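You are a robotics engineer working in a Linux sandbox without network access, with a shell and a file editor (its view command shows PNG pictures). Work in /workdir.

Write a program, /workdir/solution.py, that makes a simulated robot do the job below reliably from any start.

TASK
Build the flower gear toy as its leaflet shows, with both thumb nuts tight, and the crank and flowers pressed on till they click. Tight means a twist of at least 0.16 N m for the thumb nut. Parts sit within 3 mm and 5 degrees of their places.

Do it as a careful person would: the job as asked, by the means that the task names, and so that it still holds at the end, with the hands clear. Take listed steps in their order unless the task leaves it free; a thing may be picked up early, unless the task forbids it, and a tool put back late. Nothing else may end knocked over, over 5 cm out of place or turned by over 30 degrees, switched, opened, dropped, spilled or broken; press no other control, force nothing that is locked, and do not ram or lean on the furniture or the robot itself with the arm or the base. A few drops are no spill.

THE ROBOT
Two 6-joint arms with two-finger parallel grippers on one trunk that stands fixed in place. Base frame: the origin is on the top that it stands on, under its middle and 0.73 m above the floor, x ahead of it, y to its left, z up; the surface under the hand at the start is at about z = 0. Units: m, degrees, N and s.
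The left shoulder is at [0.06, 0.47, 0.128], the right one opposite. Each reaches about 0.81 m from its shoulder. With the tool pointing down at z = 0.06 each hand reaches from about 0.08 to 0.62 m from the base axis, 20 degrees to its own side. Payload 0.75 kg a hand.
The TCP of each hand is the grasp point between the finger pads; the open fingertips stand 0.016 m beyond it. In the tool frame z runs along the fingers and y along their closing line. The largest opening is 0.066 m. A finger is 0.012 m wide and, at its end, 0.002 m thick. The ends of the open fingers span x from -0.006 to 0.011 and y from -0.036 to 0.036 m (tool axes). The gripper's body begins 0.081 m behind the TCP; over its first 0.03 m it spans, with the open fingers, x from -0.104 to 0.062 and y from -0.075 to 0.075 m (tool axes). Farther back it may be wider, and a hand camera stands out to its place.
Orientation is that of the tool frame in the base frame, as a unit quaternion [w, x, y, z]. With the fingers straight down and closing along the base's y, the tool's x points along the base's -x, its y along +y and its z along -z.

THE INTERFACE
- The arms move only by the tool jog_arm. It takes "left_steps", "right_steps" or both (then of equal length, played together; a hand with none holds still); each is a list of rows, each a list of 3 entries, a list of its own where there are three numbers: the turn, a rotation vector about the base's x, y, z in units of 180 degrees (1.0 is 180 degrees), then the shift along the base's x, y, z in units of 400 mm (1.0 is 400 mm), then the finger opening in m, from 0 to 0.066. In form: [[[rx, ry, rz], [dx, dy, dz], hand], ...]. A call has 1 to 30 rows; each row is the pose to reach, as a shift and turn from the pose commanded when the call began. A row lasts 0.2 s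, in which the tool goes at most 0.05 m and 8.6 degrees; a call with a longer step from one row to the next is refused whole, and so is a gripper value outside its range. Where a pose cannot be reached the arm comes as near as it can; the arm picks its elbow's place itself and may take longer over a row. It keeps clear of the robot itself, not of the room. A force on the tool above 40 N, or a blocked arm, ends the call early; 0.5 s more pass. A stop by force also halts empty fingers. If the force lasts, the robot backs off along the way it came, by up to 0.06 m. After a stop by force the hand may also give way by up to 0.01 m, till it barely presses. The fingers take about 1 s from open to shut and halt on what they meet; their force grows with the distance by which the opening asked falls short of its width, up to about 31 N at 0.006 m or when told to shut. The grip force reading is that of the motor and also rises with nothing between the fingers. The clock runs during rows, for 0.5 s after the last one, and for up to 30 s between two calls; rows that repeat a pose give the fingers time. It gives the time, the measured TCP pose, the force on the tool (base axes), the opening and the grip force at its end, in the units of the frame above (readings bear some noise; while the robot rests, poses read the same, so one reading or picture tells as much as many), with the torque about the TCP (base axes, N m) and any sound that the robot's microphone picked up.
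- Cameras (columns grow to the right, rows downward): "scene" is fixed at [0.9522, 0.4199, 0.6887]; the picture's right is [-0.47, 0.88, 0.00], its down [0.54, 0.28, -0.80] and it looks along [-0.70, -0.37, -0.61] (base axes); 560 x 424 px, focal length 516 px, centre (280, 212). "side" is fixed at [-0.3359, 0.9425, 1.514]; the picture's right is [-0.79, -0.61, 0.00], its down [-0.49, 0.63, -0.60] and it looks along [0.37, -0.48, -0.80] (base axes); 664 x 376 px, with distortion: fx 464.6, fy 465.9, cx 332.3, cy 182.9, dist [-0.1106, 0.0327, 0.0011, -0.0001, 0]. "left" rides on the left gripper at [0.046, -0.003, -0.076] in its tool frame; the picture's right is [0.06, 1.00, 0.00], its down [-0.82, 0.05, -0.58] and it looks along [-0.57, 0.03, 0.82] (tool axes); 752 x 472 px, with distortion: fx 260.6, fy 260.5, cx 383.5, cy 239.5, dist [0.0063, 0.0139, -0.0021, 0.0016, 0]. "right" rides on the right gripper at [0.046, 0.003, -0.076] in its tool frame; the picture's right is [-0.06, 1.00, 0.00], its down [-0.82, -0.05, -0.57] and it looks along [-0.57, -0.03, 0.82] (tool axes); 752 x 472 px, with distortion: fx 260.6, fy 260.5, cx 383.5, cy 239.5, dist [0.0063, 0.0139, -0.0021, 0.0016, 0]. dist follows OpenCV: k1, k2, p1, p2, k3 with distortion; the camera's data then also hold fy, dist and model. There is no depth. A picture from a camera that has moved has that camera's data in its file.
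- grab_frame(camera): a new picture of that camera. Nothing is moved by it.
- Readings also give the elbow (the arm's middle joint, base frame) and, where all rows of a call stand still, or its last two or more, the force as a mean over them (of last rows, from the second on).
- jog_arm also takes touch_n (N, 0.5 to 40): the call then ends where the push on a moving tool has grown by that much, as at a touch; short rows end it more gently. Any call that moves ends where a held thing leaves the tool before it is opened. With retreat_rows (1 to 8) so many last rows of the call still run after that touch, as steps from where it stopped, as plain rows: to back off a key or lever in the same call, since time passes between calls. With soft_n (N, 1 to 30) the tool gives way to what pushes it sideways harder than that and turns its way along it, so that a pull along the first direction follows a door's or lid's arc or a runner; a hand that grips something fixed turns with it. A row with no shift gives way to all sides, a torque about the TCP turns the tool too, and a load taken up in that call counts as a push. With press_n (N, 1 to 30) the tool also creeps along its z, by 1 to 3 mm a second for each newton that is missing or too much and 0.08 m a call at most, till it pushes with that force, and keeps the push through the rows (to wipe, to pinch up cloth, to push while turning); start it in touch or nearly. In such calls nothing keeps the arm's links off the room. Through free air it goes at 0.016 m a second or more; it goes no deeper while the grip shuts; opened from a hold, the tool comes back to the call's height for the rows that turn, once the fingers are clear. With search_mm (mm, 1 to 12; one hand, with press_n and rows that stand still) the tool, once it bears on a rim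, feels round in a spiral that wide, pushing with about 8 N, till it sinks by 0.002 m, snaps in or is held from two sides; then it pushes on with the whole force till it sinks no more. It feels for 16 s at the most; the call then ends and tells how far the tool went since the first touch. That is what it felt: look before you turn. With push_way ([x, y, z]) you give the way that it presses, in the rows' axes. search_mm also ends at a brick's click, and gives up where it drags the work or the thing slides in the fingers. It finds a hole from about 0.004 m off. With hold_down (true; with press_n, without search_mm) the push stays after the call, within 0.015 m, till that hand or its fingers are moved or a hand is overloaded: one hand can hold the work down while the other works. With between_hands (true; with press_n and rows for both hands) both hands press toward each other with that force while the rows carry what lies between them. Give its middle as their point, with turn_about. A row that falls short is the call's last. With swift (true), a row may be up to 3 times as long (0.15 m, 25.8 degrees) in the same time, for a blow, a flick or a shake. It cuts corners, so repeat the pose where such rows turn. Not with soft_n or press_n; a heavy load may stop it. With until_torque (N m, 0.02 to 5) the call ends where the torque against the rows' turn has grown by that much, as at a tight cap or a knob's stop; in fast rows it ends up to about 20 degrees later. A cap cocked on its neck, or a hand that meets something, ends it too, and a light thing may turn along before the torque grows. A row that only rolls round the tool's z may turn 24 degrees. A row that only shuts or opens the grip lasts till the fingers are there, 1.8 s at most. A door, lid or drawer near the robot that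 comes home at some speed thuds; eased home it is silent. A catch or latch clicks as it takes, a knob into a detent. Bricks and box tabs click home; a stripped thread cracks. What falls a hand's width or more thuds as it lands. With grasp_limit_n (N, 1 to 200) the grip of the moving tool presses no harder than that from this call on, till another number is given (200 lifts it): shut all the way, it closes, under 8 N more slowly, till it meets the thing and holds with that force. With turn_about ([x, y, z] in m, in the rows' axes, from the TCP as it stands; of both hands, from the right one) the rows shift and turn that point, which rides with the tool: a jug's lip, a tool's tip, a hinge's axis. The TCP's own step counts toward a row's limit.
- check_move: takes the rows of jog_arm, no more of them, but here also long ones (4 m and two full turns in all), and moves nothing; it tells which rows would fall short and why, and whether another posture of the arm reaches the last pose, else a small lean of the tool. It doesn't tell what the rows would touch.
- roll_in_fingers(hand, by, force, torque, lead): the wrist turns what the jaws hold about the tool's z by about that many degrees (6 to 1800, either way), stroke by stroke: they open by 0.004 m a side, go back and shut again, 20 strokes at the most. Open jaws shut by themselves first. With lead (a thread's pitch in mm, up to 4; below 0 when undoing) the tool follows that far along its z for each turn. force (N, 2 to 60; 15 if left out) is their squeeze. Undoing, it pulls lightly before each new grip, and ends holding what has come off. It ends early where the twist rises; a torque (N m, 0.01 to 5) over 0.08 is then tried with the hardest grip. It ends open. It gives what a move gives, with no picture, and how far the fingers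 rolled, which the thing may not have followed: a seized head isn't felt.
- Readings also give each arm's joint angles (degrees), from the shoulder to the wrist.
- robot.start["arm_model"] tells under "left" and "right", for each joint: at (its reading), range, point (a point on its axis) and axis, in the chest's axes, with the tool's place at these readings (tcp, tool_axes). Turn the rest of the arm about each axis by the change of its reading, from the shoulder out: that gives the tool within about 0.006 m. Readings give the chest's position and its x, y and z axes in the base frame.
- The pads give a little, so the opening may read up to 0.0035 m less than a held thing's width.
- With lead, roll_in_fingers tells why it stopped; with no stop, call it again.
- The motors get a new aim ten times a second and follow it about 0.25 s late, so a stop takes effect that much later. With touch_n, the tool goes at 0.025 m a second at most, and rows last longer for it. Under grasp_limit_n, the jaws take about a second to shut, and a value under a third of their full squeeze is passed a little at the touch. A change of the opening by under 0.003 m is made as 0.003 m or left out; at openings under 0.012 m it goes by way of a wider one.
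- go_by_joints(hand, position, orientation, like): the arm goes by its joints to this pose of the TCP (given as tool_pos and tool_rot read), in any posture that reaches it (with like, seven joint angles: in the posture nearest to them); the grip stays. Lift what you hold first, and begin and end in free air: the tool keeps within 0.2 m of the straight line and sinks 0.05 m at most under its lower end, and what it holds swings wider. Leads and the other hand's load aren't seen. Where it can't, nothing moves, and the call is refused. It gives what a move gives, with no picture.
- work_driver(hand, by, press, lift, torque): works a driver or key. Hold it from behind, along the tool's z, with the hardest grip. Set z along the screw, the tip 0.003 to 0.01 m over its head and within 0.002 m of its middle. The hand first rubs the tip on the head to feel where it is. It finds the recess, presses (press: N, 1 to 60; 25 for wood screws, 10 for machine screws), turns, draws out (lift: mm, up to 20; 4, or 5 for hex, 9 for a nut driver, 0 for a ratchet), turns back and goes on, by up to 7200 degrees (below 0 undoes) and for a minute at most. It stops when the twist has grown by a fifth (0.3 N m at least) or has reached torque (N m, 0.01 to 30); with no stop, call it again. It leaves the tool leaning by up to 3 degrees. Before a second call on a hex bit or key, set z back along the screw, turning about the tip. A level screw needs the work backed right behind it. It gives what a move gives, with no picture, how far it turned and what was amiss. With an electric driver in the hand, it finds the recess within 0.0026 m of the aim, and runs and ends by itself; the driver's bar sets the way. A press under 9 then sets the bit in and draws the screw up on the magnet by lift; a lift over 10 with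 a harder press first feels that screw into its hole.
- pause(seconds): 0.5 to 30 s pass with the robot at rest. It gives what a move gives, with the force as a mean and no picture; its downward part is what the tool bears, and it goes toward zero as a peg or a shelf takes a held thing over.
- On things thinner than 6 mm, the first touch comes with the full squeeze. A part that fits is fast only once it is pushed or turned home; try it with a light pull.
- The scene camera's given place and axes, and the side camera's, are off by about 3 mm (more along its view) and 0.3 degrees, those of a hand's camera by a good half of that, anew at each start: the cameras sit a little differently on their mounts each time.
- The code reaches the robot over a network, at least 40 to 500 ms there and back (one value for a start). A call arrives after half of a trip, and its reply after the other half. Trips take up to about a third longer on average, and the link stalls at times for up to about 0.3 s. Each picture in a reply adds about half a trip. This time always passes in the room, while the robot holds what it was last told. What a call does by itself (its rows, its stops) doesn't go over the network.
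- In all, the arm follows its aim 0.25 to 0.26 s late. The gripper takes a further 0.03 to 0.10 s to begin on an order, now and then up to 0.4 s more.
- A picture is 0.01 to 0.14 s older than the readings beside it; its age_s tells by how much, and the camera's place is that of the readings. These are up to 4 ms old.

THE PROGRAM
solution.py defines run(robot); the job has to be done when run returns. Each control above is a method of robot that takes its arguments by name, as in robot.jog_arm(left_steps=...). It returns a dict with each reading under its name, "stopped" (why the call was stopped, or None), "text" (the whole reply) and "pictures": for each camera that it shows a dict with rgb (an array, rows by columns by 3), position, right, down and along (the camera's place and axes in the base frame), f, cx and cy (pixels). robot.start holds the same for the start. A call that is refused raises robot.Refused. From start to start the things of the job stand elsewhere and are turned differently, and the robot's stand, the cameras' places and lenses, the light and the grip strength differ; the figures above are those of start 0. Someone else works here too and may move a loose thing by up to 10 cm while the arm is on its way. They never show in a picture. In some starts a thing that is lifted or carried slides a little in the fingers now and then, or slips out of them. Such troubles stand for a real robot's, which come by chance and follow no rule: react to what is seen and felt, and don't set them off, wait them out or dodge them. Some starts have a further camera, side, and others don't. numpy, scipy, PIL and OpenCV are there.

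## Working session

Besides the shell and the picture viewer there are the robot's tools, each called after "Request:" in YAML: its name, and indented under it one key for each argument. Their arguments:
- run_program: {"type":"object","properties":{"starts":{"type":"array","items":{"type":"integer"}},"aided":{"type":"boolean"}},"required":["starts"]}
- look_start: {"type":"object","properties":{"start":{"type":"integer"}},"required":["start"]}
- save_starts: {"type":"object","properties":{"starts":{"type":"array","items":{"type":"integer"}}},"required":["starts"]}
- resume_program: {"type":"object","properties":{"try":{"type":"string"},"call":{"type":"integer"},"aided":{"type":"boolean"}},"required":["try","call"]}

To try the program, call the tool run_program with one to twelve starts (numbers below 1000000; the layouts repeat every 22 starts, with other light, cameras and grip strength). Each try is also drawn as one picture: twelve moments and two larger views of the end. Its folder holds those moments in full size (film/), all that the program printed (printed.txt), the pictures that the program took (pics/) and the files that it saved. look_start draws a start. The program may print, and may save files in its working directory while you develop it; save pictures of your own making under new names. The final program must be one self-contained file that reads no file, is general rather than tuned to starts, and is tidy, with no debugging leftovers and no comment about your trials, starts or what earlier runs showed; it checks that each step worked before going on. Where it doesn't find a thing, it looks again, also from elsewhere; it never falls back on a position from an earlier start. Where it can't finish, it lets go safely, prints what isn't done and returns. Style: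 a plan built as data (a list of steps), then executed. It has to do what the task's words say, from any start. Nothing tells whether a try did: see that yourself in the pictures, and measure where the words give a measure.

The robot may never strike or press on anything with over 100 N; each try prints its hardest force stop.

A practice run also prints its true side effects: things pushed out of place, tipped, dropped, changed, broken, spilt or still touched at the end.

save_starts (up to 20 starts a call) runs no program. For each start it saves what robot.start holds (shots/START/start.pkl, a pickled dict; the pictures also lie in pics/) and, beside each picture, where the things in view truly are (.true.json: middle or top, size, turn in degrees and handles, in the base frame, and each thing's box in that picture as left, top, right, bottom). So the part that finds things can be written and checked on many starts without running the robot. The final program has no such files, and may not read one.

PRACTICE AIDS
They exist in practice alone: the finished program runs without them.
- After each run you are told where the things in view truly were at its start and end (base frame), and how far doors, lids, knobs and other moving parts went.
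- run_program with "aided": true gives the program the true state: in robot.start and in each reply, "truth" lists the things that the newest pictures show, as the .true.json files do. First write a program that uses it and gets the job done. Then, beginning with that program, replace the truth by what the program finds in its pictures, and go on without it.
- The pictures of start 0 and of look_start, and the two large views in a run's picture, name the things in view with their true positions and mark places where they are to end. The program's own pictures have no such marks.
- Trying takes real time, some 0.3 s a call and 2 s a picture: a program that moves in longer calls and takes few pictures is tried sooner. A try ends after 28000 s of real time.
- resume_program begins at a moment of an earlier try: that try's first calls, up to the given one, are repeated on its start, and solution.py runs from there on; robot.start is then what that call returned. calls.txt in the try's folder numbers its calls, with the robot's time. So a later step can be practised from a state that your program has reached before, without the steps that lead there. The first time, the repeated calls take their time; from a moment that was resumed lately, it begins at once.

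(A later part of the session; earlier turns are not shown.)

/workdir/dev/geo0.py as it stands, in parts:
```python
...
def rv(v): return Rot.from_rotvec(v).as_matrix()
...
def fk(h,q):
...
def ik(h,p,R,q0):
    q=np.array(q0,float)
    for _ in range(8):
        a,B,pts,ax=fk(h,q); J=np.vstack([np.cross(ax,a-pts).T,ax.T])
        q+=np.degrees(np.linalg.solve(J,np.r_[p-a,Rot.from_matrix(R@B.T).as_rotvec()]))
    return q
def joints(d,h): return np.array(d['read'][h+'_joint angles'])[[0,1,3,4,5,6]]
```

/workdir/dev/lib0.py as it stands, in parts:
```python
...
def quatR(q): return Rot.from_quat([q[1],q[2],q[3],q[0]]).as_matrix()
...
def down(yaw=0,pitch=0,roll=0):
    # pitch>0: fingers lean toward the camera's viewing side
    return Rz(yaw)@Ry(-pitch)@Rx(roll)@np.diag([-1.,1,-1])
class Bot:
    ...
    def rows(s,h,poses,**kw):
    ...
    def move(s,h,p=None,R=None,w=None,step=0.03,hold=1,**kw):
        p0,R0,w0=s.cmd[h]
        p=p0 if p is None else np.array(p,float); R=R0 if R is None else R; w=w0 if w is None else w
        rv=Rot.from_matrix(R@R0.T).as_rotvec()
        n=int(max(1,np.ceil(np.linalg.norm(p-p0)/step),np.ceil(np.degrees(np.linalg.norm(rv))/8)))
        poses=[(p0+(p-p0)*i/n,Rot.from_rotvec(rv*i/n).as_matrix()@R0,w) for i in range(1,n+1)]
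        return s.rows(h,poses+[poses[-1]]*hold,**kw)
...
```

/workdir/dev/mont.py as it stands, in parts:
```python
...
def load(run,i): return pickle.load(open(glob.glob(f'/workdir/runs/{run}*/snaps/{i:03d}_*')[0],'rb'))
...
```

```bash
cd /workdir; cat > tmp/err.py <<'E'
import sys; sys.path.insert(0,'dev')
from geo0 import *
out=pickle.load(open('tmp/cal.pkl','rb'))
def tool(h,p,R):
    Rc=rv(np.radians([-28.06,-26.43,83.69] if h=='left' else [-26.88,-28.52,90.28])); pc=np.array([46.2,-2.5 if h=='left' else 2.5,-77.1])/1000
    B=R@Rc.T; return p-B@pc,B
def data(run,h,rng):
    for i in rng:
        d,p0,R0,p,R,good,n=out[run][i+(0 if h=='left' else 115)]
        if good<110 or good<0.75*n: continue
        q=ik(h,*tool(h,p0,R0),joints(d,h)); qt=ik(h,*tool(h,p,R),q); qc=ik(h,d['cmd'][h][0],d['cmd'][h][1],q)
        yield i,q,qt,qc,tool(h,p,R)[0]-tool(h,p0,R0)[0],good,d
if __name__=='__main__':
  for run in list(out)[:2]:
    for h in ('left','right'):
        print(run,h)
        for i,q,qt,qc,dp,good,d in list(data(run,h,range(36)))[:16]: print('%3d'%i,good,q.round(0),qt-q,qc-q,(dp*1000).round(1))
E
python3 tmp/err.py
```

```text
006_start1 left
  0 267 [ 82.   4. 112. -38.  55. 101.] [ 0.56  0.12  0.66  1.03 -0.56  2.47] [-0.15 -0.37  0.32  0.15 -0.51  0.05] [-7.   0.5 -6. ]
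  1 241 [ 76.  20.  89. -24.  58.  70.] [ 0.3  -0.34  1.22  0.85 -1.04  2.27] [ 0.05  0.91 -0.91 -0.06  0.51  0.36] [-6.   0.9 -4.5]
  2 149 [ 70.  27.  67. -12.  87. 121.] [ 0.04 -0.04  0.53  1.62 -0.9   1.52] [-0.51  0.04  0.26  1.18 -0.96  0.11] [-5.3 -3.  -3.5]
  3 153 [ 59.  20.  67.   3.  93. 110.] [-0.01 -0.45  1.09  1.53 -1.2   1.32] [-0.43 -1.63  1.07  1.27 -1.13 -0.7 ] [-4.5 -2.7 -1.8]
  4 215 [ 59.  25.  76.  11.  66. 139.] [-0.14 -0.08  0.38  1.54 -0.91  1.11] [-0.32  0.17  1.31  1.98 -1.67 -1.17] [-1.9 -3.1  0.1]
  5 171 [ 78.  25.  78. -26.  80. 118.] [ 0.12  0.1   0.31  1.73 -0.73  1.67] [-0.36 -0.28  0.15  0.52 -0.37 -0.27] [-6.3 -2.  -5. ]
  6 307 [ 60.  -6. 119.   3.  40. -24.] [ 0.06 -0.73  1.81  0.75 -1.95  1.81] [ 0.66 -0.49  0.82 -2.68 -1.51  2.86] [-3.2  2.1 -3.4]
  7 216 [ 73.  30.  58. -11.  86.   4.] [-0.14 -1.39  2.77  1.32 -1.99  1.58] [ 0.55  0.39 -0.16 -1.31 -0.33  0.83] [-4.1  2.2 -3. ]
  8 308 [ 61.  -4. 105.  -0.  60. -32.] [-0.22 -1.06  2.    1.18 -1.78  1.26] [ 0.49 -0.83  1.16 -1.35 -1.85  0.97] [-3.6  2.4 -3.1]
  9 224 [ 52.  23.  80.  26.  65. -46.] [-0.43 -1.17  2.73  1.72 -2.3   0.05] [ 0.44 -0.27  0.45 -0.92 -1.67  0.37] [-1.3  2.8 -2. ]
 10 212 [ 56.   6. 101.   6.  60.  22.] [ 0.14 -0.92  1.92  1.18 -1.84  1.44] [ 0.36 -0.32 -0.01 -0.84  0.05  0.69] [-5.3  0.5 -2.6]
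 11 236 [ 61.  30.  59.   4.  91. -13.] [-0.33 -1.53  3.01  1.38 -2.22  0.96] [ 0.55  0.07  0.1  -1.16 -0.53  0.17] [-3.4  2.1 -2.1]
 12 209 [ 77.  22.  71. -18.  88.  41.] [ 0.1  -0.86  1.81  1.44 -1.37  1.83] [ 0.32 -0.87  0.28 -0.65 -0.01  0.79] [-6.1  1.2 -4. ]
 13 127 [ 66.  26.  73.  -8.  83. 160.] [-0.09  0.16  0.17  1.53 -0.86  1.13] [-0.53 -0.78  1.52  1.03 -2.16 -0.23] [-3.2 -3.8 -2.9]
 14 237 [ 85.  12. 100. -36.  61.  80.] [ 0.38  0.02  0.72  1.11 -0.59  2.35] [ 0.01 -0.37 -0.39  0.1   0.28 -0.02] [-6.3  1.1 -5.9]
 15 249 [50. 33. 60. 15. 98. 52.] [-0.14 -1.36  2.69  1.44 -2.09  0.77] [ 0.01  0.74 -0.89 -0.07  0.6  -0.14] [-4.7 -0.4 -1.1]
006_start1 right
  0 254 [ 70.  21.  67. -10.  97.  98.] [-0.05 -0.01  0.95  0.45 -1.11 -2.23] [-0.34 -1.3   0.51  0.45 -0.46  0.36] [-0.8  1.  -5.2]
  1 210 [ 81.  21.  78. -22.  67.  49.] [-0.03 -0.02  0.96  0.52 -0.93 -1.95] [-0.06 -1.03 -0.33 -0.38  0.22  0.09] [-1.8 -0.6 -5.5]
  2 249 [ 65.  36.  47.  -4. 106. -32.] [-0.13 -0.57  1.81  0.44 -1.34 -2.42] [ 0.24 -0.43  0.48 -1.25 -1.25 -0.01] [-0.7 -0.8 -4.4]
  3 229 [ 57.  33.  59.  13.  86. 105.] [-0.25  0.33  0.28  0.72 -0.56 -2.71] [-0.39 -1.52  0.47  0.85 -0.61  0.05] [ 0.6  1.1 -3.8]
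  4 153 [ 67.  38.  47.  -3.  92. -30.] [-0.13 -0.74  2.18  0.5  -1.57 -2.42] [ 0.39 -2.3   1.7  -1.08 -1.79  0.01] [-1.1 -1.3 -4.5]
  5 196 [ 69.  33.  54.  -3.  81. 115.] [-0.29  0.1   0.65  0.89 -0.79 -2.64] [-0.19 -1.94  0.85  0.82 -1.05 -0.  ] [ 0.   0.7 -4.4]
  6 253 [ 58.   2. 100.   3.  65.  77.] [-0.26  0.33  0.36  0.71 -0.8  -2.65] [-0.36 -0.65  0.23  0.98 -0.56 -0.71] [ 0.5  1.4 -3.7]
  7 223 [59. 23. 72.  2. 88. 18.] [-0.08  0.13  0.63  0.43 -0.76 -2.36] [ 0.23  0.55 -0.95 -0.46  0.14 -0.08] [-0.7  0.6 -4.3]
  8 126 [66. 26. 72.  1. 66.  5.] [-0.1  -0.2   1.16  0.61 -0.83 -2.36] [ 0.22  0.33 -0.44 -0.66 -0.09  0.4 ] [-1.7 -1.4 -4.4]
  9 217 [ 65.  15.  88.  -5.  67. 166.] [-0.32  0.29  0.42  0.59 -0.92 -2.67] [-0.5  -1.82  1.56  0.99 -1.91 -0.71] [ 1.1  0.7 -4.4]
 10 246 [ 58.  -5. 111.   5.  53.  12.] [-0.55  0.18  0.57  1.16 -0.64 -3.13] [ 0.11 -0.43  0.03 -0.74 -0.07  0.61] [ 0.5 -0.6 -3.7]
 11 121 [ 60.  18.  95.  20.  42. -16.] [-0.23  0.1   0.78  1.07 -0.74 -3.05] [ 0.29  0.44 -1.28 -1.18 -0.24  1.16] [-0.2 -1.3 -4.1]
 12 226 [66. 15. 90. -6. 65. 92.] [-0.14  0.29  0.45  0.52 -0.84 -2.33] [-0.31 -0.35 -0.7   0.72 -0.05 -0.44] [-0.3  0.9 -4.5]
 13 127 [ 62.   9.  99.  -8.  67. 161.] [-0.41  0.36  0.36  0.56 -0.95 -2.57] [-0.67 -1.32  0.79  1.06 -1.22 -0.49] [ 1.4  0.6 -4.4]
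 14 207 [ 73.  20.  87. -17.  51.  67.] [-0.09  0.1   0.8   0.45 -0.99 -2.05] [-0.06  0.59 -1.46  0.28  0.18 -0.54] [-1.2 -0.5 -5.1]
 15 191 [ 59.  -1. 113.  -2.  52.   2.] [-0.37  0.25  0.58  0.78 -0.82 -2.72] [ 0.37 -0.7   0.29 -1.07 -0.44  1.01] [ 0.  -0.5 -4.3]
006_start2 left
  0 257 [ 82.   4. 112. -38.  55. 101.] [-0.69 -0.11  0.77  2.29 -0.11 -0.18] [-0.12 -0.13  0.07  0.19 -0.55  0.07] [-1.6  6.5 -7. ]
  1 218 [ 76.  20.  89. -24.  57.  70.] [-0.73 -0.33  1.14  2.05 -0.53 -0.2 ] [-0.05  0.92 -1.42  0.    0.64 -0.02] [-1.   5.3 -5.7]
  2 133 [ 70.  27.  68. -12.  86. 121.] [-0.81 -0.02  0.51  2.4  -0.2  -0.64] [-0.38  0.3  -0.36  1.07 -0.66 -0.05] [-2.   1.4 -4. ]
  3 131 [ 59.  19.  68.   3.  92. 110.] [-0.9  -0.08  0.56  2.46 -0.23 -0.88] [-0.5  -1.15  0.33  1.24 -0.58 -1.12] [-1.6  0.1 -1.7]
  4 185 [ 59.  25.  76.  11.  66. 139.] [-0.9  -0.08  0.49  2.38 -0.24 -0.88] [-0.4   0.12  1.35  1.89 -1.81 -1.53] [ 0.5  0.8 -0.5]
  5 153 [ 78.  25.  78. -26.  79. 119.] [-0.75 -0.07  0.68  2.39 -0.36 -0.49] [-0.33 -0.23 -0.25  0.76 -0.24 -0.57] [-2.1  3.3 -6.3]
  6 280 [ 60.  -7. 119.   3.  40. -23.] [-1.1  -0.48  1.36  2.58 -0.98 -1.12] [ 0.72 -0.29  0.75 -2.23 -1.39  2.1 ] [-0.1  4.2 -3.6]
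  7 173 [ 73.  30.  59. -11.  86.   4.] [-1.02 -0.83  1.9   2.53 -1.08 -0.81] [ 0.32  0.68 -0.99 -0.98  0.04  0.53] [-0.6  3.8 -4.2]
  8 288 [ 61.  -4. 105.   0.  60. -33.] [-1.17 -0.57  1.41  2.52 -0.93 -1.17] [ 0.87 -0.85  1.21 -1.92 -1.95  1.67] [-1.1  3.3 -3.6]
  9 216 [ 52.  23.  81.  26.  65. -46.] [-1.25 -0.41  1.29  2.8  -0.62 -1.63] [ 0.42 -0.05  0.04 -0.7  -1.65  0.32] [2.4 2.9 0.3]
 10 205 [ 56.   6. 101.   5.  60.  22.] [-0.92 -0.48  1.17  2.43 -0.71 -0.89] [ 0.38 -0.36  0.09 -0.7  -0.05  0.34] [-1.9  2.2 -1.9]
 11 219 [ 61.  30.  59.   4.  92. -13.] [-1.05 -0.62  1.42  2.44 -0.74 -1.06] [ 0.46  0.    0.2  -1.12 -1.08 -0.28] [-0.6  2.4 -1.3]
 12 210 [ 77.  22.  71. -18.  88.  41.] [-0.75 -0.62  1.59  2.28 -0.85 -0.45] [ 0.19 -0.54 -0.16 -0.57  0.15  0.55] [-2.6  3.8 -5.5]
 13 124 [ 66.  25.  73.  -8.  83. 160.] [-0.89  0.08  0.37  2.39 -0.22 -0.72] [-0.5  -0.53  1.43  1.21 -2.   -0.11] [-1.3  0.8 -3.5]
 14 234 [ 85.  12.  99. -36.  62.  80.] [-0.72 -0.21  0.97  2.18 -0.31 -0.15] [ 0.   -0.3  -0.17 -0.01 -0.07 -0.13] [-0.9  6.3 -7.3]
 15 250 [50. 32. 61. 15. 98. 51.] [-1.07 -0.43  1.02  2.46 -0.52 -1.15] [ 0.11  1.02 -1.33  0.13  0.5  -0.13] [-0.2  1.   0.9]
006_start2 right
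  0 235 [ 70.  22.  67. -10.  96.  98.] [ 1.66 -0.05  1.78 -1.82 -3.68  0.07] [ 0.03 -1.37  0.48  0.46 -0.18 -0.01] [-3.7  9.7 -8.2]
  1 190 [ 81.  21.  77. -22.  68.  49.] [ 1.44  0.81  0.46 -2.05 -2.7   0.01] [ 0.37 -1.25  0.25 -0.68 -0.02  0.51] [-6.7 10.9 -5.5]
  2 231 [ 64.  36.  47.  -4. 105. -32.] [ 1.45 -0.11  1.94 -1.65 -3.53 -0.15] [ 0.46 -0.23  0.29 -1.27 -0.78  0.23] [-3.2  9.1 -9.3]
  3 220 [ 56.  33.  59.  13.  86. 106.] [ 1.35 -0.38  2.26 -1.77 -4.24 -0.71] [-0.35 -1.63  0.61  0.94 -0.56 -0.37] [-2.2  7.7 -9.4]
  4 148 [ 67.  38.  48.  -3.  91. -30.] [ 1.4   0.22  1.39 -1.82 -3.27 -0.27] [ 0.64 -2.22  1.29 -1.2  -1.28  0.28] [-3.8  9.5 -8.5]
  5 189 [ 69.  34.  54.  -2.  81. 116.] [ 1.39  0.11  1.57 -2.1  -3.71 -0.25] [-0.13 -2.22  1.37  0.6  -1.24 -0.38] [-3.6  9.7 -7.2]
  6 235 [ 58.   2. 100.   3.  65.  77.] [ 1.88 -0.09  1.7  -2.28 -3.99  0.29] [-0.34 -0.87  0.43  0.92 -0.41 -1.11] [-2.5  7.8 -6.4]
  7 219 [59. 23. 72.  2. 88. 18.] [ 1.39  0.11  1.45 -1.54 -3.46 -0.27] [ 0.53  0.19 -0.44 -0.77  0.02  0.17] [-2.   8.3 -8.8]
  8 116 [66. 26. 72.  1. 67.  5.] [ 1.43  0.35  1.15 -2.02 -3.44 -0.21] [ 0.42  0.38 -0.24 -0.97 -0.41  0.77] [-3.8  9.  -7.1]
  9 218 [ 65.  15.  88.  -5.  66. 166.] [ 1.72  0.19  1.4  -2.55 -3.54  0.46] [-0.51 -1.84  1.45  1.12 -1.64 -0.44] [-3.4  8.5 -6.4]
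 10 229 [ 58.  -4. 111.   5.  53.  12.] [ 1.88  0.34  1.09 -2.29 -3.44  0.43] [ 0.27 -0.61  0.17 -0.76  0.11  0.62] [-2.6  8.2 -5.1]
 11 118 [ 60.  18.  94.  20.  42. -16.] [ 1.55  0.5   0.84 -2.17 -3.51 -0.14] [ 0.42  0.22 -0.68 -0.99 -0.56  0.72] [-3.4  7.2 -6.3]
 12 220 [66. 15. 89. -6. 65. 92.] [ 1.68  0.26  1.33 -2.39 -3.61  0.38] [-0.08 -0.35 -0.59  0.69 -0.02 -0.31] [-3.7  9.1 -6.4]
 13 129 [ 62.   9.  99.  -8.  68. 161.] [ 1.81  0.23  1.38 -2.44 -3.56  0.42] [-0.5  -1.53  1.28  0.91 -1.7  -0.53] [-2.5  8.7 -6.7]
 14 191 [ 73.  20.  87. -17.  51.  66.] [ 1.48  0.71  0.71 -2.61 -3.08  0.44] [ 0.25  0.74 -1.59  0.1   0.61 -0.08] [-6.5 10.4 -5.3]
 15 194 [ 58.  -1. 113.  -2.  52.   1.] [ 1.74  0.47  0.97 -2.08 -3.31  0.31] [ 0.63 -0.59  0.3  -1.5  -0.21  1.22] [-2.6  8.7 -5.2]
```

```bash
cd /workdir; cat > tmp/err2.py <<'E'
import sys; sys.path.insert(0,'dev'); sys.path.insert(0,'tmp')
from err import *
for run in list(out):
    for h in ('left','right'):
        D=list(data(run,h,range(37)))
        def feats(q,qc):
            p,R,pts,ax=fk(h,q); J=np.vstack([np.cross(ax,p-pts).T,np.degrees(ax.T)*1e-3])*np.pi/180*1000
            Tl=np.zeros((6,6)); Tl[:3,:3]=R; Tl[3:,3:]=R
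            W=np.zeros((6,4)); W[:3,:3]=np.eye(3); W[:3,3]=np.cross([0,0,1],p-[0.28,0,0])*17.45; W[5,3]=1
            # gravity moment arms
            m=[(pts[2]*.6+pts[1]*.4,0.8,1),(pts[2]*.5+pts[4]*.5,0.8,2),(pts[4]*.55+p*.45,1.0,5)]
            tau=np.array([sum(w*9.8*np.cross(c-pts[j],[0,0,-1])@ax[j] for c,w,l in m if l>=j) for j in range(6)])
            return J,Tl,W,tau
        for name in ('joint','joint+tool','joint+tool+grav','+cmd','+sin'):
            A=[];y=[]
            for i,q,qt,qc,dp,good,d in D:
                J,Tl,W,tau=feats(q,qc); a,Ra,_,_=fk(h,q); b,Rb,_,_=fk(h,qt)
                y.append(np.r_[(b-a)*1000,np.degrees(Rot.from_matrix(Rb@Ra.T).as_rotvec())])
                F=[J,W*0.5]
                if name!='joint': F.append(Tl)
                if name not in('joint','joint+tool'): F.append((J*tau)[:,1:5])
                if name=='+cmd': F.append(J*(qc-q))
                if name=='+sin': F+= [J*np.sin(np.radians(q)),J*np.cos(np.radians(q))]
                A.append(np.hstack(F))
            A=np.array(A);y=np.array(y); w=np.array([1,1,1,4,4,4.])
            AA=(A*w[:,None]).reshape(-1,A.shape[2]); yy=(y*w).ravel()
            x=np.linalg.solve(AA.T@AA+0.01*np.eye(A.shape[2]),AA.T@yy)
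            print(run,h,len(D),name,(y-A@x).std(0), x if name in('joint+tool+grav',) else x[20:] if name=='+cmd' else '')
E
python3 tmp/err2.py; python3 - <<'E'
import sys; sys.path.insert(0,'dev'); sys.path.insert(0,'tmp')
from err import *
D=list(data('006_start2','left',range(36,115)))
for i,q,qt,qc,dp,good,d in D[::3]: print(i,good,q-D[0][1],qc-q,(dp*1000).round(2))
E
```

```text
006_start1 left 36 joint [0.99 2.09 0.84 0.06 0.11 0.09] 
006_start1 left 36 joint+tool [0.25 0.3  0.42 0.06 0.07 0.07] 
006_start1 left 36 joint+tool+grav [0.27 0.26 0.39 0.05 0.07 0.07] [ -0.25  -0.18  -1.12   1.44  -0.45   0.3   -1.91   3.82 -10.58   1.12   2.79  -0.11  -1.16  -0.09  -0.    -0.3   -0.     0.26   0.15  -0.2 ]
006_start1 left 36 +cmd [0.26 0.27 0.39 0.05 0.06 0.07] [-0.02 -0.02 -0.03  0.01 -0.03 -0.01]
006_start1 left 36 +sin [0.27 0.25 0.38 0.05 0.07 0.07] 
006_start1 right 36 joint [0.7  0.81 0.39 0.08 0.08 0.07] 
006_start1 right 36 joint+tool [0.25 0.26 0.21 0.06 0.08 0.05] 
006_start1 right 36 joint+tool+grav [0.26 0.23 0.22 0.05 0.08 0.05] [-0.2   0.33 -0.49  0.56 -0.12 -1.02 -1.25 -2.93 -8.91  0.9   0.89  0.84 -0.9   0.03  0.06 -1.02 -0.01  0.05 -0.2   0.1 ]
006_start1 right 36 +cmd [0.25 0.24 0.21 0.05 0.08 0.05] [-0.01 -0.01 -0.01 -0.02  0.01 -0.01]
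006_start1 right 36 +sin [0.25 0.23 0.19 0.05 0.07 0.04] 
006_start2 left 36 joint [0.72 1.08 0.52 0.09 0.07 0.1 ] 
006_start2 left 36 joint+tool [0.19 0.16 0.24 0.05 0.07 0.05] 
006_start2 left 36 joint+tool+grav [0.19 0.17 0.21 0.05 0.07 0.06] [-1.01 -0.19 -0.18  2.49  0.04 -0.45 -0.42  1.05 -9.34 -0.07  1.23  0.16 -2.17 -0.03 -0.1   0.45 -0.    0.11 -0.   -0.05]
006_start2 left 36 +cmd [0.19 0.16 0.21 0.05 0.07 0.05] [ 0.01 -0.01  0.   -0.    0.01  0.02]
006_start2 left 36 +sin [0.19 0.15 0.2  0.05 0.07 0.05] 
006_start2 right 36 joint [0.39 0.36 0.48 0.12 0.18 0.07] 
006_start2 right 36 joint+tool [0.38 0.3  0.52 0.08 0.08 0.07] 
006_start2 right 36 joint+tool+grav [0.35 0.28 0.49 0.05 0.08 0.08] [ 1.4   0.53 -1.66 -1.83 -2.38 -0.71 -2.26 -4.1  -7.89 -2.16 -0.14  0.09  0.65 -0.2   0.06 -0.71  0.    0.38 -0.21 -0.28]
006_start2 right 36 +cmd [0.35 0.28 0.47 0.06 0.07 0.07] [ 0.01 -0.01 -0.04 -0.04 -0.03  0.03]
006_start2 right 36 +sin [0.33 0.27 0.45 0.05 0.08 0.07] 
006_start5 left 37 joint [0.45 0.34 0.42 0.08 0.12 0.04] 
006_start5 left 37 joint+tool [0.29 0.27 0.42 0.06 0.08 0.04] 
006_start5 left 37 joint+tool+grav [0.3  0.26 0.42 0.05 0.08 0.04] [ 0.47  0.1   0.7  -0.55 -1.1  -1.51 -1.03  1.98 -9.11  0.71 -0.18 -0.07 -2.12  0.09  0.02  1.51 -0.   -0.11 -0.16 -0.05]
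006_start5 left 37 +cmd [0.3  0.26 0.41 0.05 0.08 0.03] [ 0.02  0.   -0.01 -0.02 -0.01  0.01]
006_start5 left 37 +sin [0.28 0.26 0.41 0.04 0.08 0.04] 
006_start5 right 36 joint [0.69 1.01 0.69 0.1  0.11 0.07] 
006_start5 right 36 joint+tool [0.36 0.26 0.42 0.07 0.11 0.05] 
006_start5 right 36 joint+tool+grav [0.34 0.27 0.38 0.07 0.11 0.05] [ 2.46  0.96 -1.83 -5.15 -1.38  0.31 -0.55 -0.38 -9.24 -1.82  1.24  0.74 -1.21 -0.02  0.07  0.31 -0.01  0.27 -0.   -0.14]
006_start5 right 36 +cmd [0.34 0.27 0.37 0.07 0.11 0.05] [-0.01 -0.01 -0.02 -0.02 -0.    0.01]
006_start5 right 36 +sin [0.33 0.22 0.32 0.08 0.1  0.05] 
36 175 [0. 0. 0. 0. 0. 0.] [ 0.33 -0.49 -0.14 -0.89  0.26  0.91] [-0.67  4.72 -3.57]
39 173 [-0.09 -0.07  0.04  0.16  0.12 -0.36] [ 0.06 -0.19 -0.54 -0.89  0.2   0.8 ] [-0.54  4.8  -3.63]
42 171 [-0.53 -0.14  0.03  0.4   0.21 -0.92] [ 0.13  0.12 -0.89 -0.98  0.18  0.91] [-0.54  4.69 -3.66]
45 172 [-0.42 -0.21  0.05  0.4   0.2  -0.69] [ 0.38 -0.05 -0.55 -1.13  0.12  1.13] [-0.71  4.42 -3.68]
48 174 [-0.2  -0.22  0.08  0.35  0.2  -0.43] [ 0.53 -0.28 -0.22 -1.24  0.06  1.33] [-0.99  4.64 -3.55]
51 173 [ 0.26 -0.31  0.29  0.17  0.25  0.09] [ 0.44 -0.41 -0.08 -1.22 -0.04  1.28] [-0.64  4.79 -3.78]
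54 176 [ 0.68 -0.54  0.8  -0.07  0.23  0.68] [ 0.38 -0.42 -0.24 -1.15 -0.07  1.16] [-0.92  4.51 -3.59]
57 176 [ 0.46 -0.6   0.87 -0.09  0.18  0.42] [ 0.23 -0.12 -0.66 -0.97  0.02  0.96] [-1.02  4.65 -3.6 ]
60 174 [ 0.13 -0.66  0.82  0.01  0.19 -0.06] [ 0.2   0.17 -0.96 -0.9   0.07  0.97] [-0.97  4.61 -3.72]
63 174 [-0.04 -0.72  0.84  0.06  0.09 -0.22] [ 0.18 -0.24 -0.28 -0.92 -0.09  0.96] [-0.67  4.73 -3.72]
66 174 [-0.13 -0.98  1.38  0.1  -0.06 -0.31] [ 0.09 -0.44 -0.12 -0.92 -0.2   0.88] [-0.48  4.93 -3.53]
69 174 [-0.14 -1.05  1.4   0.11 -0.07 -0.31] [ 0.29  0.09 -0.84 -0.97  0.07  1.06] [-0.57  4.93 -3.57]
72 175 [-0.19 -1.1   0.9   0.17  0.15 -0.41] [ 0.51  0.61 -1.04 -1.06  0.11  1.32] [-0.91  4.58 -3.81]
75 175 [ 0.04 -1.08  0.48  0.16  0.2  -0.19] [ 0.47  1.06 -1.33 -1.09  0.33  1.25] [-0.73  4.61 -3.77]
78 174 [ 0.24 -0.49 -0.39  0.14  0.52  0.  ] [ 0.44  0.95 -1.19 -1.11  0.28  1.22] [-0.73  4.67 -3.74]
81 176 [ 0.25 -0.48 -0.41  0.14  0.52  0.01] [ 0.26  0.46 -0.45 -1.07  0.01  1.06] [-0.7   4.64 -3.74]
84 174 [ 0.1  -0.5   0.27  0.14  0.24 -0.09] [ 0.22  0.01 -0.41 -1.03  0.03  1.  ] [-0.97  4.59 -3.67]
87 176 [ 0.12 -0.53  0.25  0.14  0.6  -0.14] [ 0.21 -0.16 -0.7  -0.96  0.16  0.93] [-0.78  4.72 -3.55]
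90 172 [ 0.11 -0.6   0.22  0.15  1.   -0.24] [ 0.22 -0.3  -0.97 -0.9   0.27  0.91] [-0.9   4.71 -3.51]
93 175 [ 0.11 -0.69  0.18  0.17  0.99 -0.21] [ 0.22 -0.01 -0.62 -0.99 -0.22  1.  ] [-0.7   4.64 -3.6 ]
96 175 [ 0.09 -0.69  0.22  0.18  0.38 -0.23] [ 0.24  0.2  -0.36 -1.07 -0.12  1.14] [-0.7   4.76 -3.37]
99 176 [ 0.07 -0.72  0.36  0.17 -0.08 -0.15] [ 0.25  0.44 -0.21 -1.14 -0.15  1.18] [-0.75  4.72 -3.57]
102 173 [ 0.09 -0.74  0.75  0.11 -0.56 -0.02] [ 0.23  0.68 -0.3  -1.15 -0.17  1.16] [-0.54  4.7  -3.71]
105 174 [ 0.07 -0.73  0.8   0.11 -0.49 -0.03] [ 0.26  0.45 -0.64 -1.08  0.26  1.06] [-0.72  4.75 -3.74]
108 175 [ 0.05 -0.77  0.79  0.14 -0.07 -0.17] [ 0.28  0.28 -0.93 -1.03  0.33  1.07] [-0.79  4.61 -3.79]
111 170 [ 0.33 -1.33  1.53  0.08  0.39  0.14] [ 0.35 -0.24 -0.7  -1.09  0.04  1.16] [-1.02  4.82 -3.73]
114 174 [ 0.07 -1.07  1.32  0.01 -0.41 -0.02] [ 0.29  0.42 -0.62 -1.03  0.    1.13] [-0.82  4.71 -3.76]
```

```bash
cd /workdir; cat > solution.py <<'E'
import sys; sys.path.insert(0,'/workdir/dev')
from geo0 import *
def run(robot):
    b=Bot(robot); L=[]
    b.move('right',[0.28,-0.36,0.2],down())
    h='left'
    def rec(tag,qc):
        r=b.last; L.append((tag,np.array(qc),{k:v for k,v in r.items() if k.startswith('left') or k=='t'}))
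    for p,R in (([0.30,0.0,0.12],down(-60,25)),([0.30,0.30,0.12],down(0,0))):
        q=ik(h,np.array(p),R,[60,20,80,0,70,0]); qq=Rot.from_matrix(R).as_quat()
        b.last=robot.go_by_joints(hand=h,position=p,orientation=[qq[3],*qq[:3]],like=[q[0],q[1],0,*q[2:]])
        print(b.last['text'][:600])
        b.cmd[h]=[np.array(p),R,0.066]; rec('go',q)
        for k in range(4): b.last=robot.pause(seconds=1+k*2); rec('pause',q)
        for j in range(6):
            qc=q.copy(); st=[0.1,0.2,0.2,0.4,0.15,0.15][j]
            for d in [1]*8+[-1]*16+[1]*12+[0]*2+[-1]*4:
                qc[j]+=d*st; a,B,_,_=fk(h,qc)
                b.rows(h,[(a,B,0.066)]*2); rec('j%d'%j,qc)
    pickle.dump(L,open('id.pkl','wb'))
E
```

```text
(no output)
```

Request:
run_program:
  starts: [1,2]

```text
start 1: the program ran to its end; ended at 537 s after 515 calls; force stops 0; side effects: none; picture: runs/007_start1/film.png
truly, at the start (base frame, m): gear toy base middle [0.284, -0.035, 0.027], turned -93.0 degrees; green hub gear middle [0.289, 0.174, 0.034], turned 175.0 degrees; red hub gear middle [0.409, 0.373, 0.034], turned 107.0 degrees; yellow hub gear middle [0.279, 0.329, 0.034], turned 117.0 degrees; blue hub gear middle [0.388, 0.266, 0.034], turned 168.0 degrees; pink hub gear middle [0.309, 0.46, 0.011], turned 160.0 degrees; bridge strip middle [0.394, -0.011, 0.018], turned -91.0 degrees; gift sign middle [0.242, -0.427, 0.026], turned -89.0 degrees; green crank middle [0.375, -0.47, 0.025], turned -70.0 degrees; red flower middle [0.284, -0.436, 0.028], turned -64.0 degrees; yellow flower middle [0.418, -0.366, 0.028], turned 12.0 degrees; blue flower middle [0.349, -0.408, 0.028], turned -1.0 degrees; pink flower middle [0.342, -0.315, 0.028], turned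 170.0 degrees; thumb nut middle [0.179, -0.023, 0.007], turned -97.0 degrees; thumb nut middle [0.288, -0.266, 0.024], turned -12.0 degrees; bridge rest middle [0.394, -0.011, 0.007], turned -91.0 degrees
truly, at the end (base frame, m): gear toy base middle [0.284, -0.035, 0.027], turned -93.0 degrees; green hub gear middle [0.289, 0.174, 0.034], turned 175.0 degrees; red hub gear middle [0.409, 0.373, 0.034], turned 107.0 degrees; yellow hub gear middle [0.279, 0.329, 0.034], turned 117.0 degrees; blue hub gear middle [0.388, 0.266, 0.034], turned 168.0 degrees; pink hub gear middle [0.309, 0.46, 0.011], turned 160.0 degrees; bridge strip middle [0.394, -0.011, 0.018], turned -91.0 degrees; gift sign middle [0.242, -0.427, 0.026], turned -89.0 degrees; green crank middle [0.375, -0.47, 0.025], turned -70.0 degrees; red flower middle [0.284, -0.436, 0.028], turned -64.0 degrees; yellow flower middle [0.418, -0.366, 0.028], turned 12.0 degrees; blue flower middle [0.349, -0.408, 0.028], turned -1.0 degrees; pink flower middle [0.342, -0.315, 0.028], turned 170.0 degrees; thumb nut middle [0.179, -0.023, 0.007], turned -97.0 degrees; thumb nut middle [0.288, -0.266, 0.024], turned -12.0 degrees; gear board middle [0.31, 0.29, 0.009], turned -90.0 degrees
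t: 4.0
left_tool_pos: [0.2998, 0.0024, 0.1027]
left_tool_rot: [0.172, 0.486, 0.851, -0.098]
left_force: [5.8, -11.2, -0.1]
left_moment: [0.15, 0.22, 0.05]
left_width: 0.0659
left_finger_force: 0.1
left_joint angles: [63.4, 21.4, 0.0, 87.8, -2.0, 48.1, 5.0]
left_elbow: [0.1338, 0.3219, 0.3859]
right_tool_pos: [0.2812, -0.3599, 0.2022]
right_tool_rot: [-0.002, 0.003, 1.0, 0.002]
right_force: [5.5, 3.9, 2.9]
right_moment: [-0.19, 0.2, 0.0]
right_width: 0.0659
right_finger_force: 0.1
right_joint angles: [26.2, -20.9, 0.0, 116.2, 0.3, 84.8, 26.4]
right_elbow: [0.0141, -0.4931, 0.43]
chest position:
t: 270.9
left_tool_pos: [0.3004, 0.2994, 0.1145]
left_tool_rot: [-0.006, 0.006, 1.0, 0.006]
left_force: [6.2, -4.0, -0.8]
left_moment: [-0.05, -0.28, -0.07]
left_width: 0.0659
left_finger_force: 0.1
left_joint angles: [35.5, -6.9, 0.0, 120.3, -0.2, 67.6, 34.9]
left_elbow: [0.079, 0.4569, 0.433]
right_tool_pos: [0.2805, -0.3607, 0.2031]
right_tool_rot: [0.001, 0.003, 1.0, 0.004]
right_force: [0.2, 0.2, -0.1]
right_moment: [-0.02, 0.02, 0.01]
right_width: 0.0659
right_finger_force: 0.2
right_joint angles: [26.0, -21.3, 0.0, 116.4, 0.4, 84.8, 26.2]
right_elbow: [0.0121, -0.4939, 0.429]
chest posi

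start 2: the program ran to its end; ended at 531 s after 515 calls; force stops 0; side effects: none; picture: runs/007_start2/film.png
truly, at the start (base frame, m): gear toy base middle [0.28, -0.025, 0.027], turned -90.0 degrees; green hub gear middle [0.287, 0.243, 0.034], turned -85.0 degrees; red hub gear middle [0.39, 0.393, 0.034], turned 67.0 degrees; yellow hub gear middle [0.28, 0.356, 0.034], turned -51.0 degrees; blue hub gear middle [0.371, 0.193, 0.034], turned 33.0 degrees; pink hub gear middle [0.373, 0.295, 0.034], turned -17.0 degrees; bridge strip middle [0.4, -0.025, 0.018], turned -90.0 degrees; gift sign middle [0.235, -0.4, 0.026], turned -90.0 degrees; green crank middle [0.38, -0.179, 0.008], turned -98.0 degrees; red flower middle [0.391, -0.356, 0.028], turned -135.0 degrees; yellow flower middle [0.303, -0.438, 0.028], turned -135.0 degrees; blue flower middle [0.33, -0.375, 0.028], turned 41.0 degrees; pink flower middle [0.276, -0.298, 0.028], turned -90.0 degrees; thumb nut middle [0.185, -0.221, 0.007], turned -46.0 degrees; thumb nut middle [0.204, -0.329, 0.024], turned -15.0 degrees; bridge rest middle [0.4, -0.025, 0.007], turned -90.0 degrees
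truly, at the end (base frame, m): gear toy base middle [0.28, -0.025, 0.027], turned -90.0 degrees; green hub gear middle [0.287, 0.243, 0.034], turned -85.0 degrees; red hub gear middle [0.39, 0.393, 0.034], turned 67.0 degrees; yellow hub gear middle [0.28, 0.356, 0.034], turned -51.0 degrees; blue hub gear middle [0.371, 0.193, 0.034], turned 33.0 degrees; pink hub gear middle [0.373, 0.295, 0.034], turned -17.0 degrees; bridge strip middle [0.4, -0.025, 0.018], turned -90.0 degrees; gift sign middle [0.235, -0.4, 0.026], turned -90.0 degrees; green crank middle [0.38, -0.179, 0.008], turned -98.0 degrees; red flower middle [0.391, -0.356, 0.028], turned -135.0 degrees; yellow flower middle [0.303, -0.438, 0.028], turned -135.0 degrees; blue flower middle [0.33, -0.375, 0.028], turned 41.0 degrees; pink flower middle [0.276, -0.298, 0.028], turned -90.0 degrees; thumb nut middle [0.185, -0.221, 0.007], turned -46.0 degrees; thumb nut middle [0.204, -0.329, 0.024], turned -15.0 degrees; gear board middle [0.298, 0.289, 0.009], turned -85.0 degrees
t: 4.0
left_tool_pos: [0.3, 0.0015, 0.1022]
left_tool_rot: [0.17, 0.49, 0.85, -0.098]
left_force: [5.5, -12.1, 0.0]
left_moment: [0.23, 0.04, -0.02]
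left_width: 0.0661
left_finger_force: 0.0
left_joint angles: [63.4, 21.7, 0.0, 87.4, -1.8, 48.4, 4.3]
left_elbow: [0.135, 0.3209, 0.385]
right_tool_pos: [0.2802, -0.3588, 0.2032]
right_tool_rot: [-0.001, 0.001, 1.0, 0.003]
right_force: [5.3, 3.3, 3.3]
right_moment: [-0.18, 0.13, 0.0]
right_width: 0.0661
right_finger_force: 0.1
right_joint angles: [26.5, -21.0, 0.0, 116.1, 0.3, 85.0, 26.6]
right_elbow: [0.0139, -0.4929, 0.429]
chest position: [0.00
t: 268.6
left_tool_pos: [0.301, 0.299, 0.1149]
left_tool_rot: [-0.005, 0.003, 1.0, 0.006]
left_force: [6.8, -3.4, -0.4]
left_moment: [-0.06, -0.22, -0.07]
left_width: 0.0661
left_finger_force: 0.0
left_joint angles: [35.5, -6.9, 0.0, 120.1, -0.2, 67.7, 35.1]
left_elbow: [0.0791, 0.4569, 0.4329]
right_tool_pos: [0.2793, -0.3594, 0.2037]
right_tool_rot: [0.002, 0.002, 1.0, 0.005]
right_force: [-0.2, 0.4, 0.8]
right_moment: [0.0, 0.0, -0.03]
right_width: 0.0661
right_finger_force: 0.2
right_joint angles: [26.4, -21.5, 0.0, 116.4, 0.5, 84.8, 26.5]
right_elbow: [0.0109, -0.494, 0.429]
chest positio
```

```bash
cd /workdir; cat > tmp/id.py <<'E'
import sys; sys.path.insert(0,'dev')
from geo0 import *
def est(r,h='left'):
    q=np.array(r[h+'_joint angles'])[[0,1,3,4,5,6]]
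    p,R,pts,ax=fk(h,q); J=np.vstack([np.cross(ax,p-pts).T,ax.T])*np.pi/180
    y=np.r_[np.array(r[h+'_tool_pos'])-p,Rot.from_matrix(quatR(r[h+'_tool_rot'])@R.T).as_rotvec()]
    w=np.r_[[1/1e-4]*3,[1/8e-4]*3]
    dq=np.linalg.solve((J*w[:,None]).T@(J*w[:,None])+np.eye(6)/0.03**2,(J*w[:,None]).T@(y*w))
    F=np.r_[r.get(h+'_mean force',r[h+'_force']),r[h+'_moment']]
    return q+dq,(J*180/np.pi).T@F,y-J@dq
if __name__=='__main__':
  L=pickle.load(open('runs/007_start1/id.pkl','rb'))
  for tag,qc,r in L[:5]+L[257:262]:
    q,tau,e=est(r); print(tag,r['t'],qc-q,tau,e[:3]*1000)
  W=1500;im=np.full((1200,W,3),255,np.uint8)
  for ri,run in enumerate(('007_start1','007_start2')):
   L=pickle.load(open(f'runs/{run}/id.pkl','rb'))
   for part in (0,1):
    for j in range(6):
        S=[(qc[j],est(r)[0][j],est(r)[1][j]) for tag,qc,r in L[part*257:part*257+257] if tag=='j%d'%j]; S=np.array(S); c0=L[part*257][1][j]
        sc=[120,60,60,32,80,80][j]; ox,oy=125+250*j,150+300*(part+2*ri)
        pts=np.c_[ox+(S[:,0]-c0)*sc,oy-(S[:,1]-c0)*sc].astype(np.int32)
        cv2.line(im,(ox-100,oy+100),(ox+100,oy-100),(200,200,200)); cv2.polylines(im,[pts],False,(255,0,0))
        for p in pts: cv2.circle(im,tuple(int(v) for v in p),2,(0,0,255),-1)
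        k=np.polyfit(S[:,0]-S[:,1],S[:,2],1)
        print(run,part,j,'u range',(S[:,0]-S[:,1]).min().round(2),(S[:,0]-S[:,1]).max().round(2),'kp',k[0]*180/np.pi,'off',k[1].round(2))
  cv2.imwrite('tmp/a.png',im)
E
python3 tmp/id.py
```

```text
go 4.0 [ 0.09 -1.78 -0.06  0.01 -0.41 -0.46] [-0.07 -0.03 -3.3   0.09 -2.08  0.09] [-0.08  0.1  -0.  ]
pause 5.6 [ 0.1  -1.73 -0.13 -0.01 -0.31 -0.25] [-0.03  0.48 -2.36  0.02 -1.68  0.03] [-0.04  0.12  0.07]
pause 9.2 [ 0.04 -1.64 -0.19  0.08 -0.25 -0.28] [-0.08  0.57 -1.82  0.05 -1.35  0.05] [-0.09  0.26  0.06]
pause 14.7 [ 0.02 -1.52 -0.23  0.09 -0.21 -0.28] [-0.1   0.66 -1.37 -0.03 -1.07  0.01] [-0.08  0.13  0.08]
pause 22.3 [ 0.   -1.39 -0.28  0.08 -0.2  -0.27] [-0.09  0.59 -1.    0.02 -0.82  0.03] [-0.09  0.16 -0.04]
go 270.9 [-0.18 -1.24  0.16  0.2   0.06  0.42] [-0.03 -0.12 -2.39 -0.2  -1.73 -0.07] [-0.16  0.15  0.11]
pause 272.4 [-0.18 -1.2   0.05  0.19 -0.02  0.38] [ 0.14  0.08 -2.31 -0.04 -1.78 -0.03] [-0.13  0.05 -0.  ]
pause 276.0 [-0.18 -1.12 -0.03  0.19 -0.06  0.38] [ 0.12  0.13 -2.   -0.03 -1.54 -0.04] [-0.06  0.   -0.11]
pause 281.6 [-0.12 -1.01 -0.13  0.14 -0.1   0.41] [ 0.06  0.15 -1.55 -0.02 -1.26 -0.02] [ 0.02  0.14 -0.02]
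pause 289.2 [-0.07 -0.93 -0.16  0.1  -0.19  0.39] [ 0.1   0.25 -1.07 -0.04 -0.96 -0.05] [-0.08  0.05 -0.1 ]
007_start1 0 0 u range -0.19 0.31 kp -41.74570413632583 off 0.07
007_start1 0 1 u range -2.16 -0.17 kp -54.624550173573375 off -0.88
007_start1 0 2 u range -0.88 0.04 kp -263.1060901500162 off -1.89
007_start1 0 3 u range -0.6 0.4 kp -7.064260347182304 off -0.02
007_start1 0 4 u range -0.82 0.43 kp -75.32964338405853 off -0.34
007_start1 0 5 u range -0.48 0.33 kp -7.910821544389205 off -0.02
007_start1 1 0 u range -0.3 0.34 kp -34.13013882582963 off -0.02
007_start1 1 1 u range -1.49 0.05 kp -44.15378622370036 off -0.42
007_start1 1 2 u range -0.74 0.05 kp -354.69786791930323 off -2.45
007_start1 1 3 u range -0.48 0.43 kp -16.524246125363778 off -0.0
007_start1 1 4 u range -0.51 0.59 kp -77.58564471827613 off -0.0
007_start1 1 5 u range -0.45 0.36 kp -4.510412555733502 off -0.01
007_start2 0 0 u range -0.23 0.25 kp -5.915211105754641 off -0.01
007_start2 0 1 u range -2.08 -0.16 kp -77.62806928565 off -1.12
007_start2 0 2 u range -0.97 0.13 kp -384.7059362490451 off -2.76
007_start2 0 3 u range -0.68 0.49 kp -8.312615194878285 off -0.02
007_start2 0 4 u range -0.57 0.36 kp -99.59679800548861 off -0.18
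007_start2 0 5 u range -0.74 0.63 kp -5.279851489043675 off -0.01
007_start2 1 0 u range -0.3 0.32 kp -13.4844617954435 off -0.0
007_start2 1 1 u range -1.38 -0.0 kp -51.384198406585696 off -0.46
007_start2 1 2 u range -0.88 0.18 kp -263.14870433533036 off -1.81
007_start2 1 3 u range -0.39 0.42 kp -18.113620643649828 off -0.03
007_start2 1 4 u range -0.52 0.58 kp -79.60796088970942 off -0.12
007_start2 1 5 u range -0.36 0.86 kp -4.318661148683135 off -0.0
```

View /workdir/tmp/a.png

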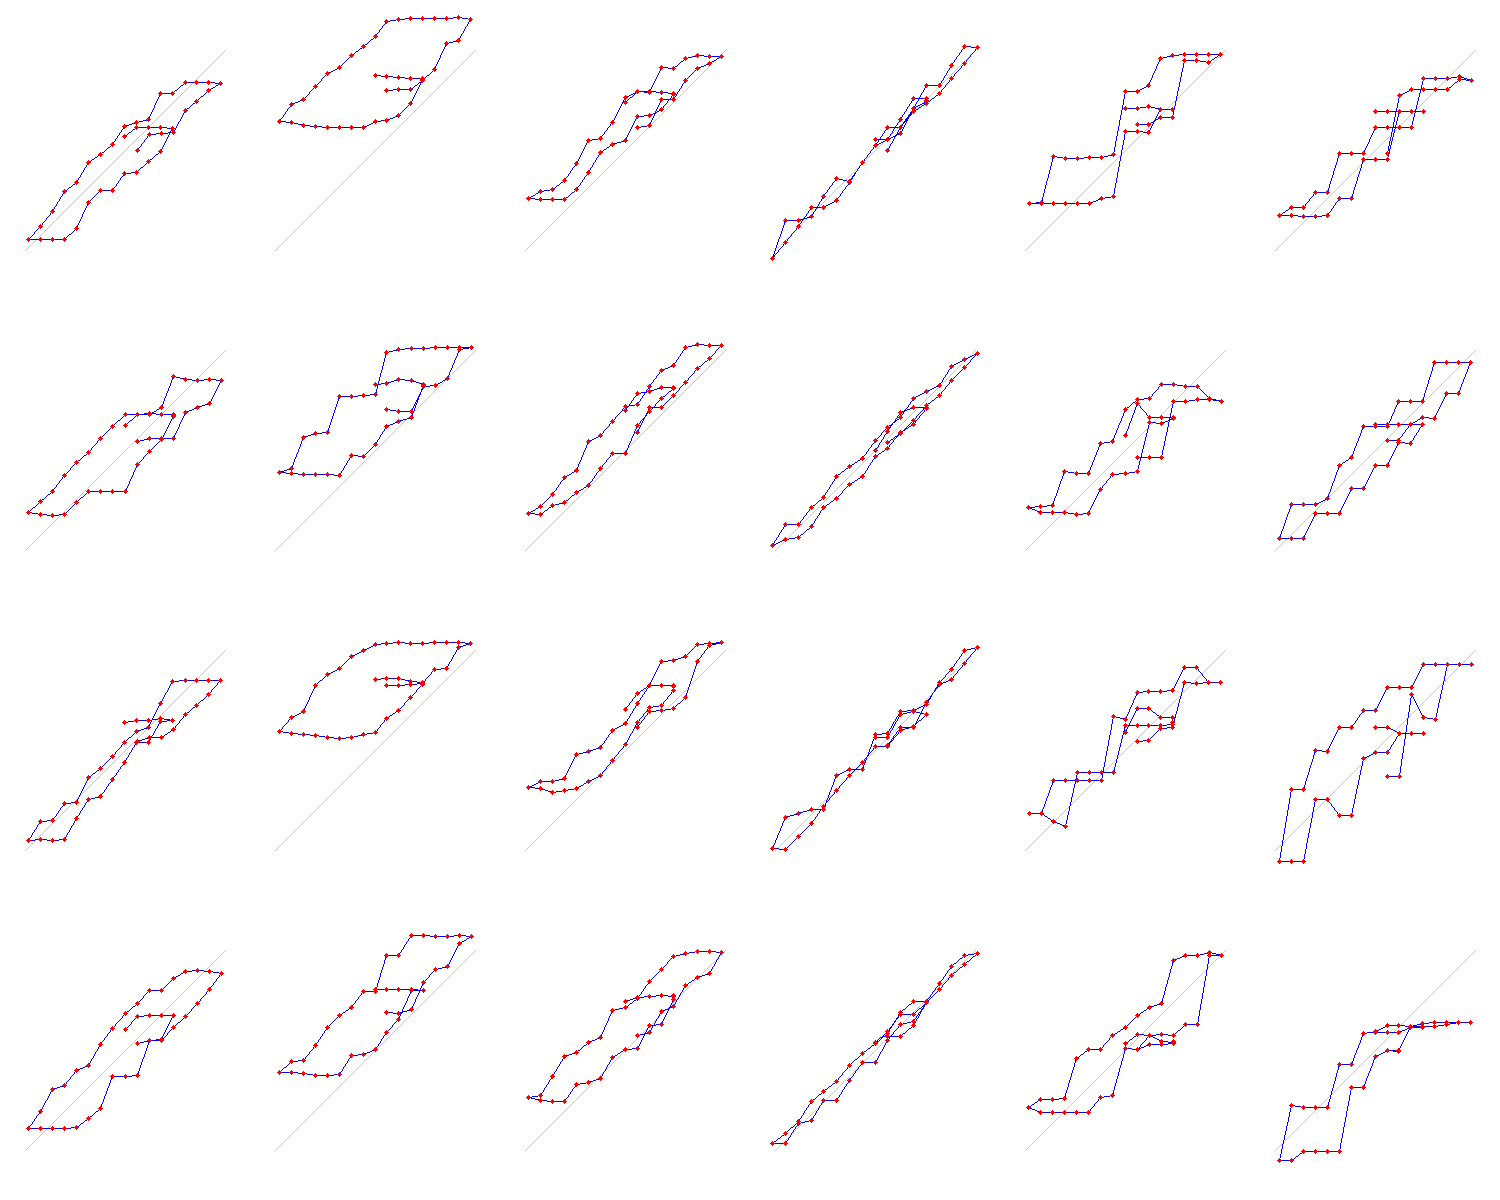

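```bash
cd /workdir; cat > solution.py <<'E'
import sys; sys.path.insert(0,'/workdir/dev')
from geo0 import *
def run(robot):
    b=Bot(robot); L=[]; rng=np.random.default_rng(0)
    b.move('right',[0.28,-0.36,0.2],down())
    h='left'; up=np.array([0,0,1e-3])
    def rec(tag,p):
        r=b.last; L.append((tag,np.array(p),{k:v for k,v in r.items() if k.startswith('left') or k=='t'}))
    for n,(p0,R) in enumerate((([0.30,-0.08,0.12],down(-65,28)),([0.30,0.08,0.12],down(-58,0)))):
        b.move(h,p0,R)
        for mode in ('plain','slow','joint','side'):
            for k in range(12):
                p=p0+np.r_[rng.uniform(-1.5,1.5,2),0]*1e-3
                if mode=='plain': poses=[(p+up*z,R,0.066) for z in (10,20,20,16,12,8,4,2,0,0)]
                if mode=='slow': poses=[(p+up*z,R,0.066) for z in (10,20,20,16,12,10,8,7,6,5,4,3,2,1,0,0,0)]
                if mode=='side': poses=[(p+up*z+np.array([1e-3,0,0])*max(0,z-6)*0.5,R,0.066) for z in (10,20,20,16,12,10,8,7,6,5,4,3,2,1,0,0,0)]
                if mode=='joint':
                    q=ik(h,p,R,[60,20,80,0,70,0]); dq=ik(h,p+up*10,R,q)-q; ex=np.sign(dq+1e-6)*np.array([0.7,1.8,1.2,1.5,1.5,1.5])
                    poses=[(p+up*10,R,0.066)]+[(*fk(h,q+ex*s)[:2],0.066) for s in (1,1,.8,.6,.4,.3,.2,.1,0,0,0)]
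                b.rows(h,poses); rec((n,mode),p)
            for k in range(8):
                p=p-up; b.rows(h,[(p,R,0.066)]*2); rec((n,mode,'desc'),p)
    pickle.dump(L,open('id.pkl','wb'))
E
cat > tmp/id2.py <<'E'
import sys; sys.path.insert(0,'dev')
from geo0 import *
for run in sys.argv[1:]:
  L=pickle.load(open(f'runs/{run}/id.pkl','rb'))
  for tag in dict.fromkeys(l[0] for l in L):
    E=np.array([np.array(r['left_tool_pos'])-p for t,p,r in L if t==tag])*1000
    if len(tag)==2: print(run,tag,'mean',E.mean(0),'std',E.std(0)); last=E[-1]
    else: print('      ',' '.join('(%.1f %.1f %.1f)'%tuple(e-last) for e in E))
E
```

```text
(no output)
```

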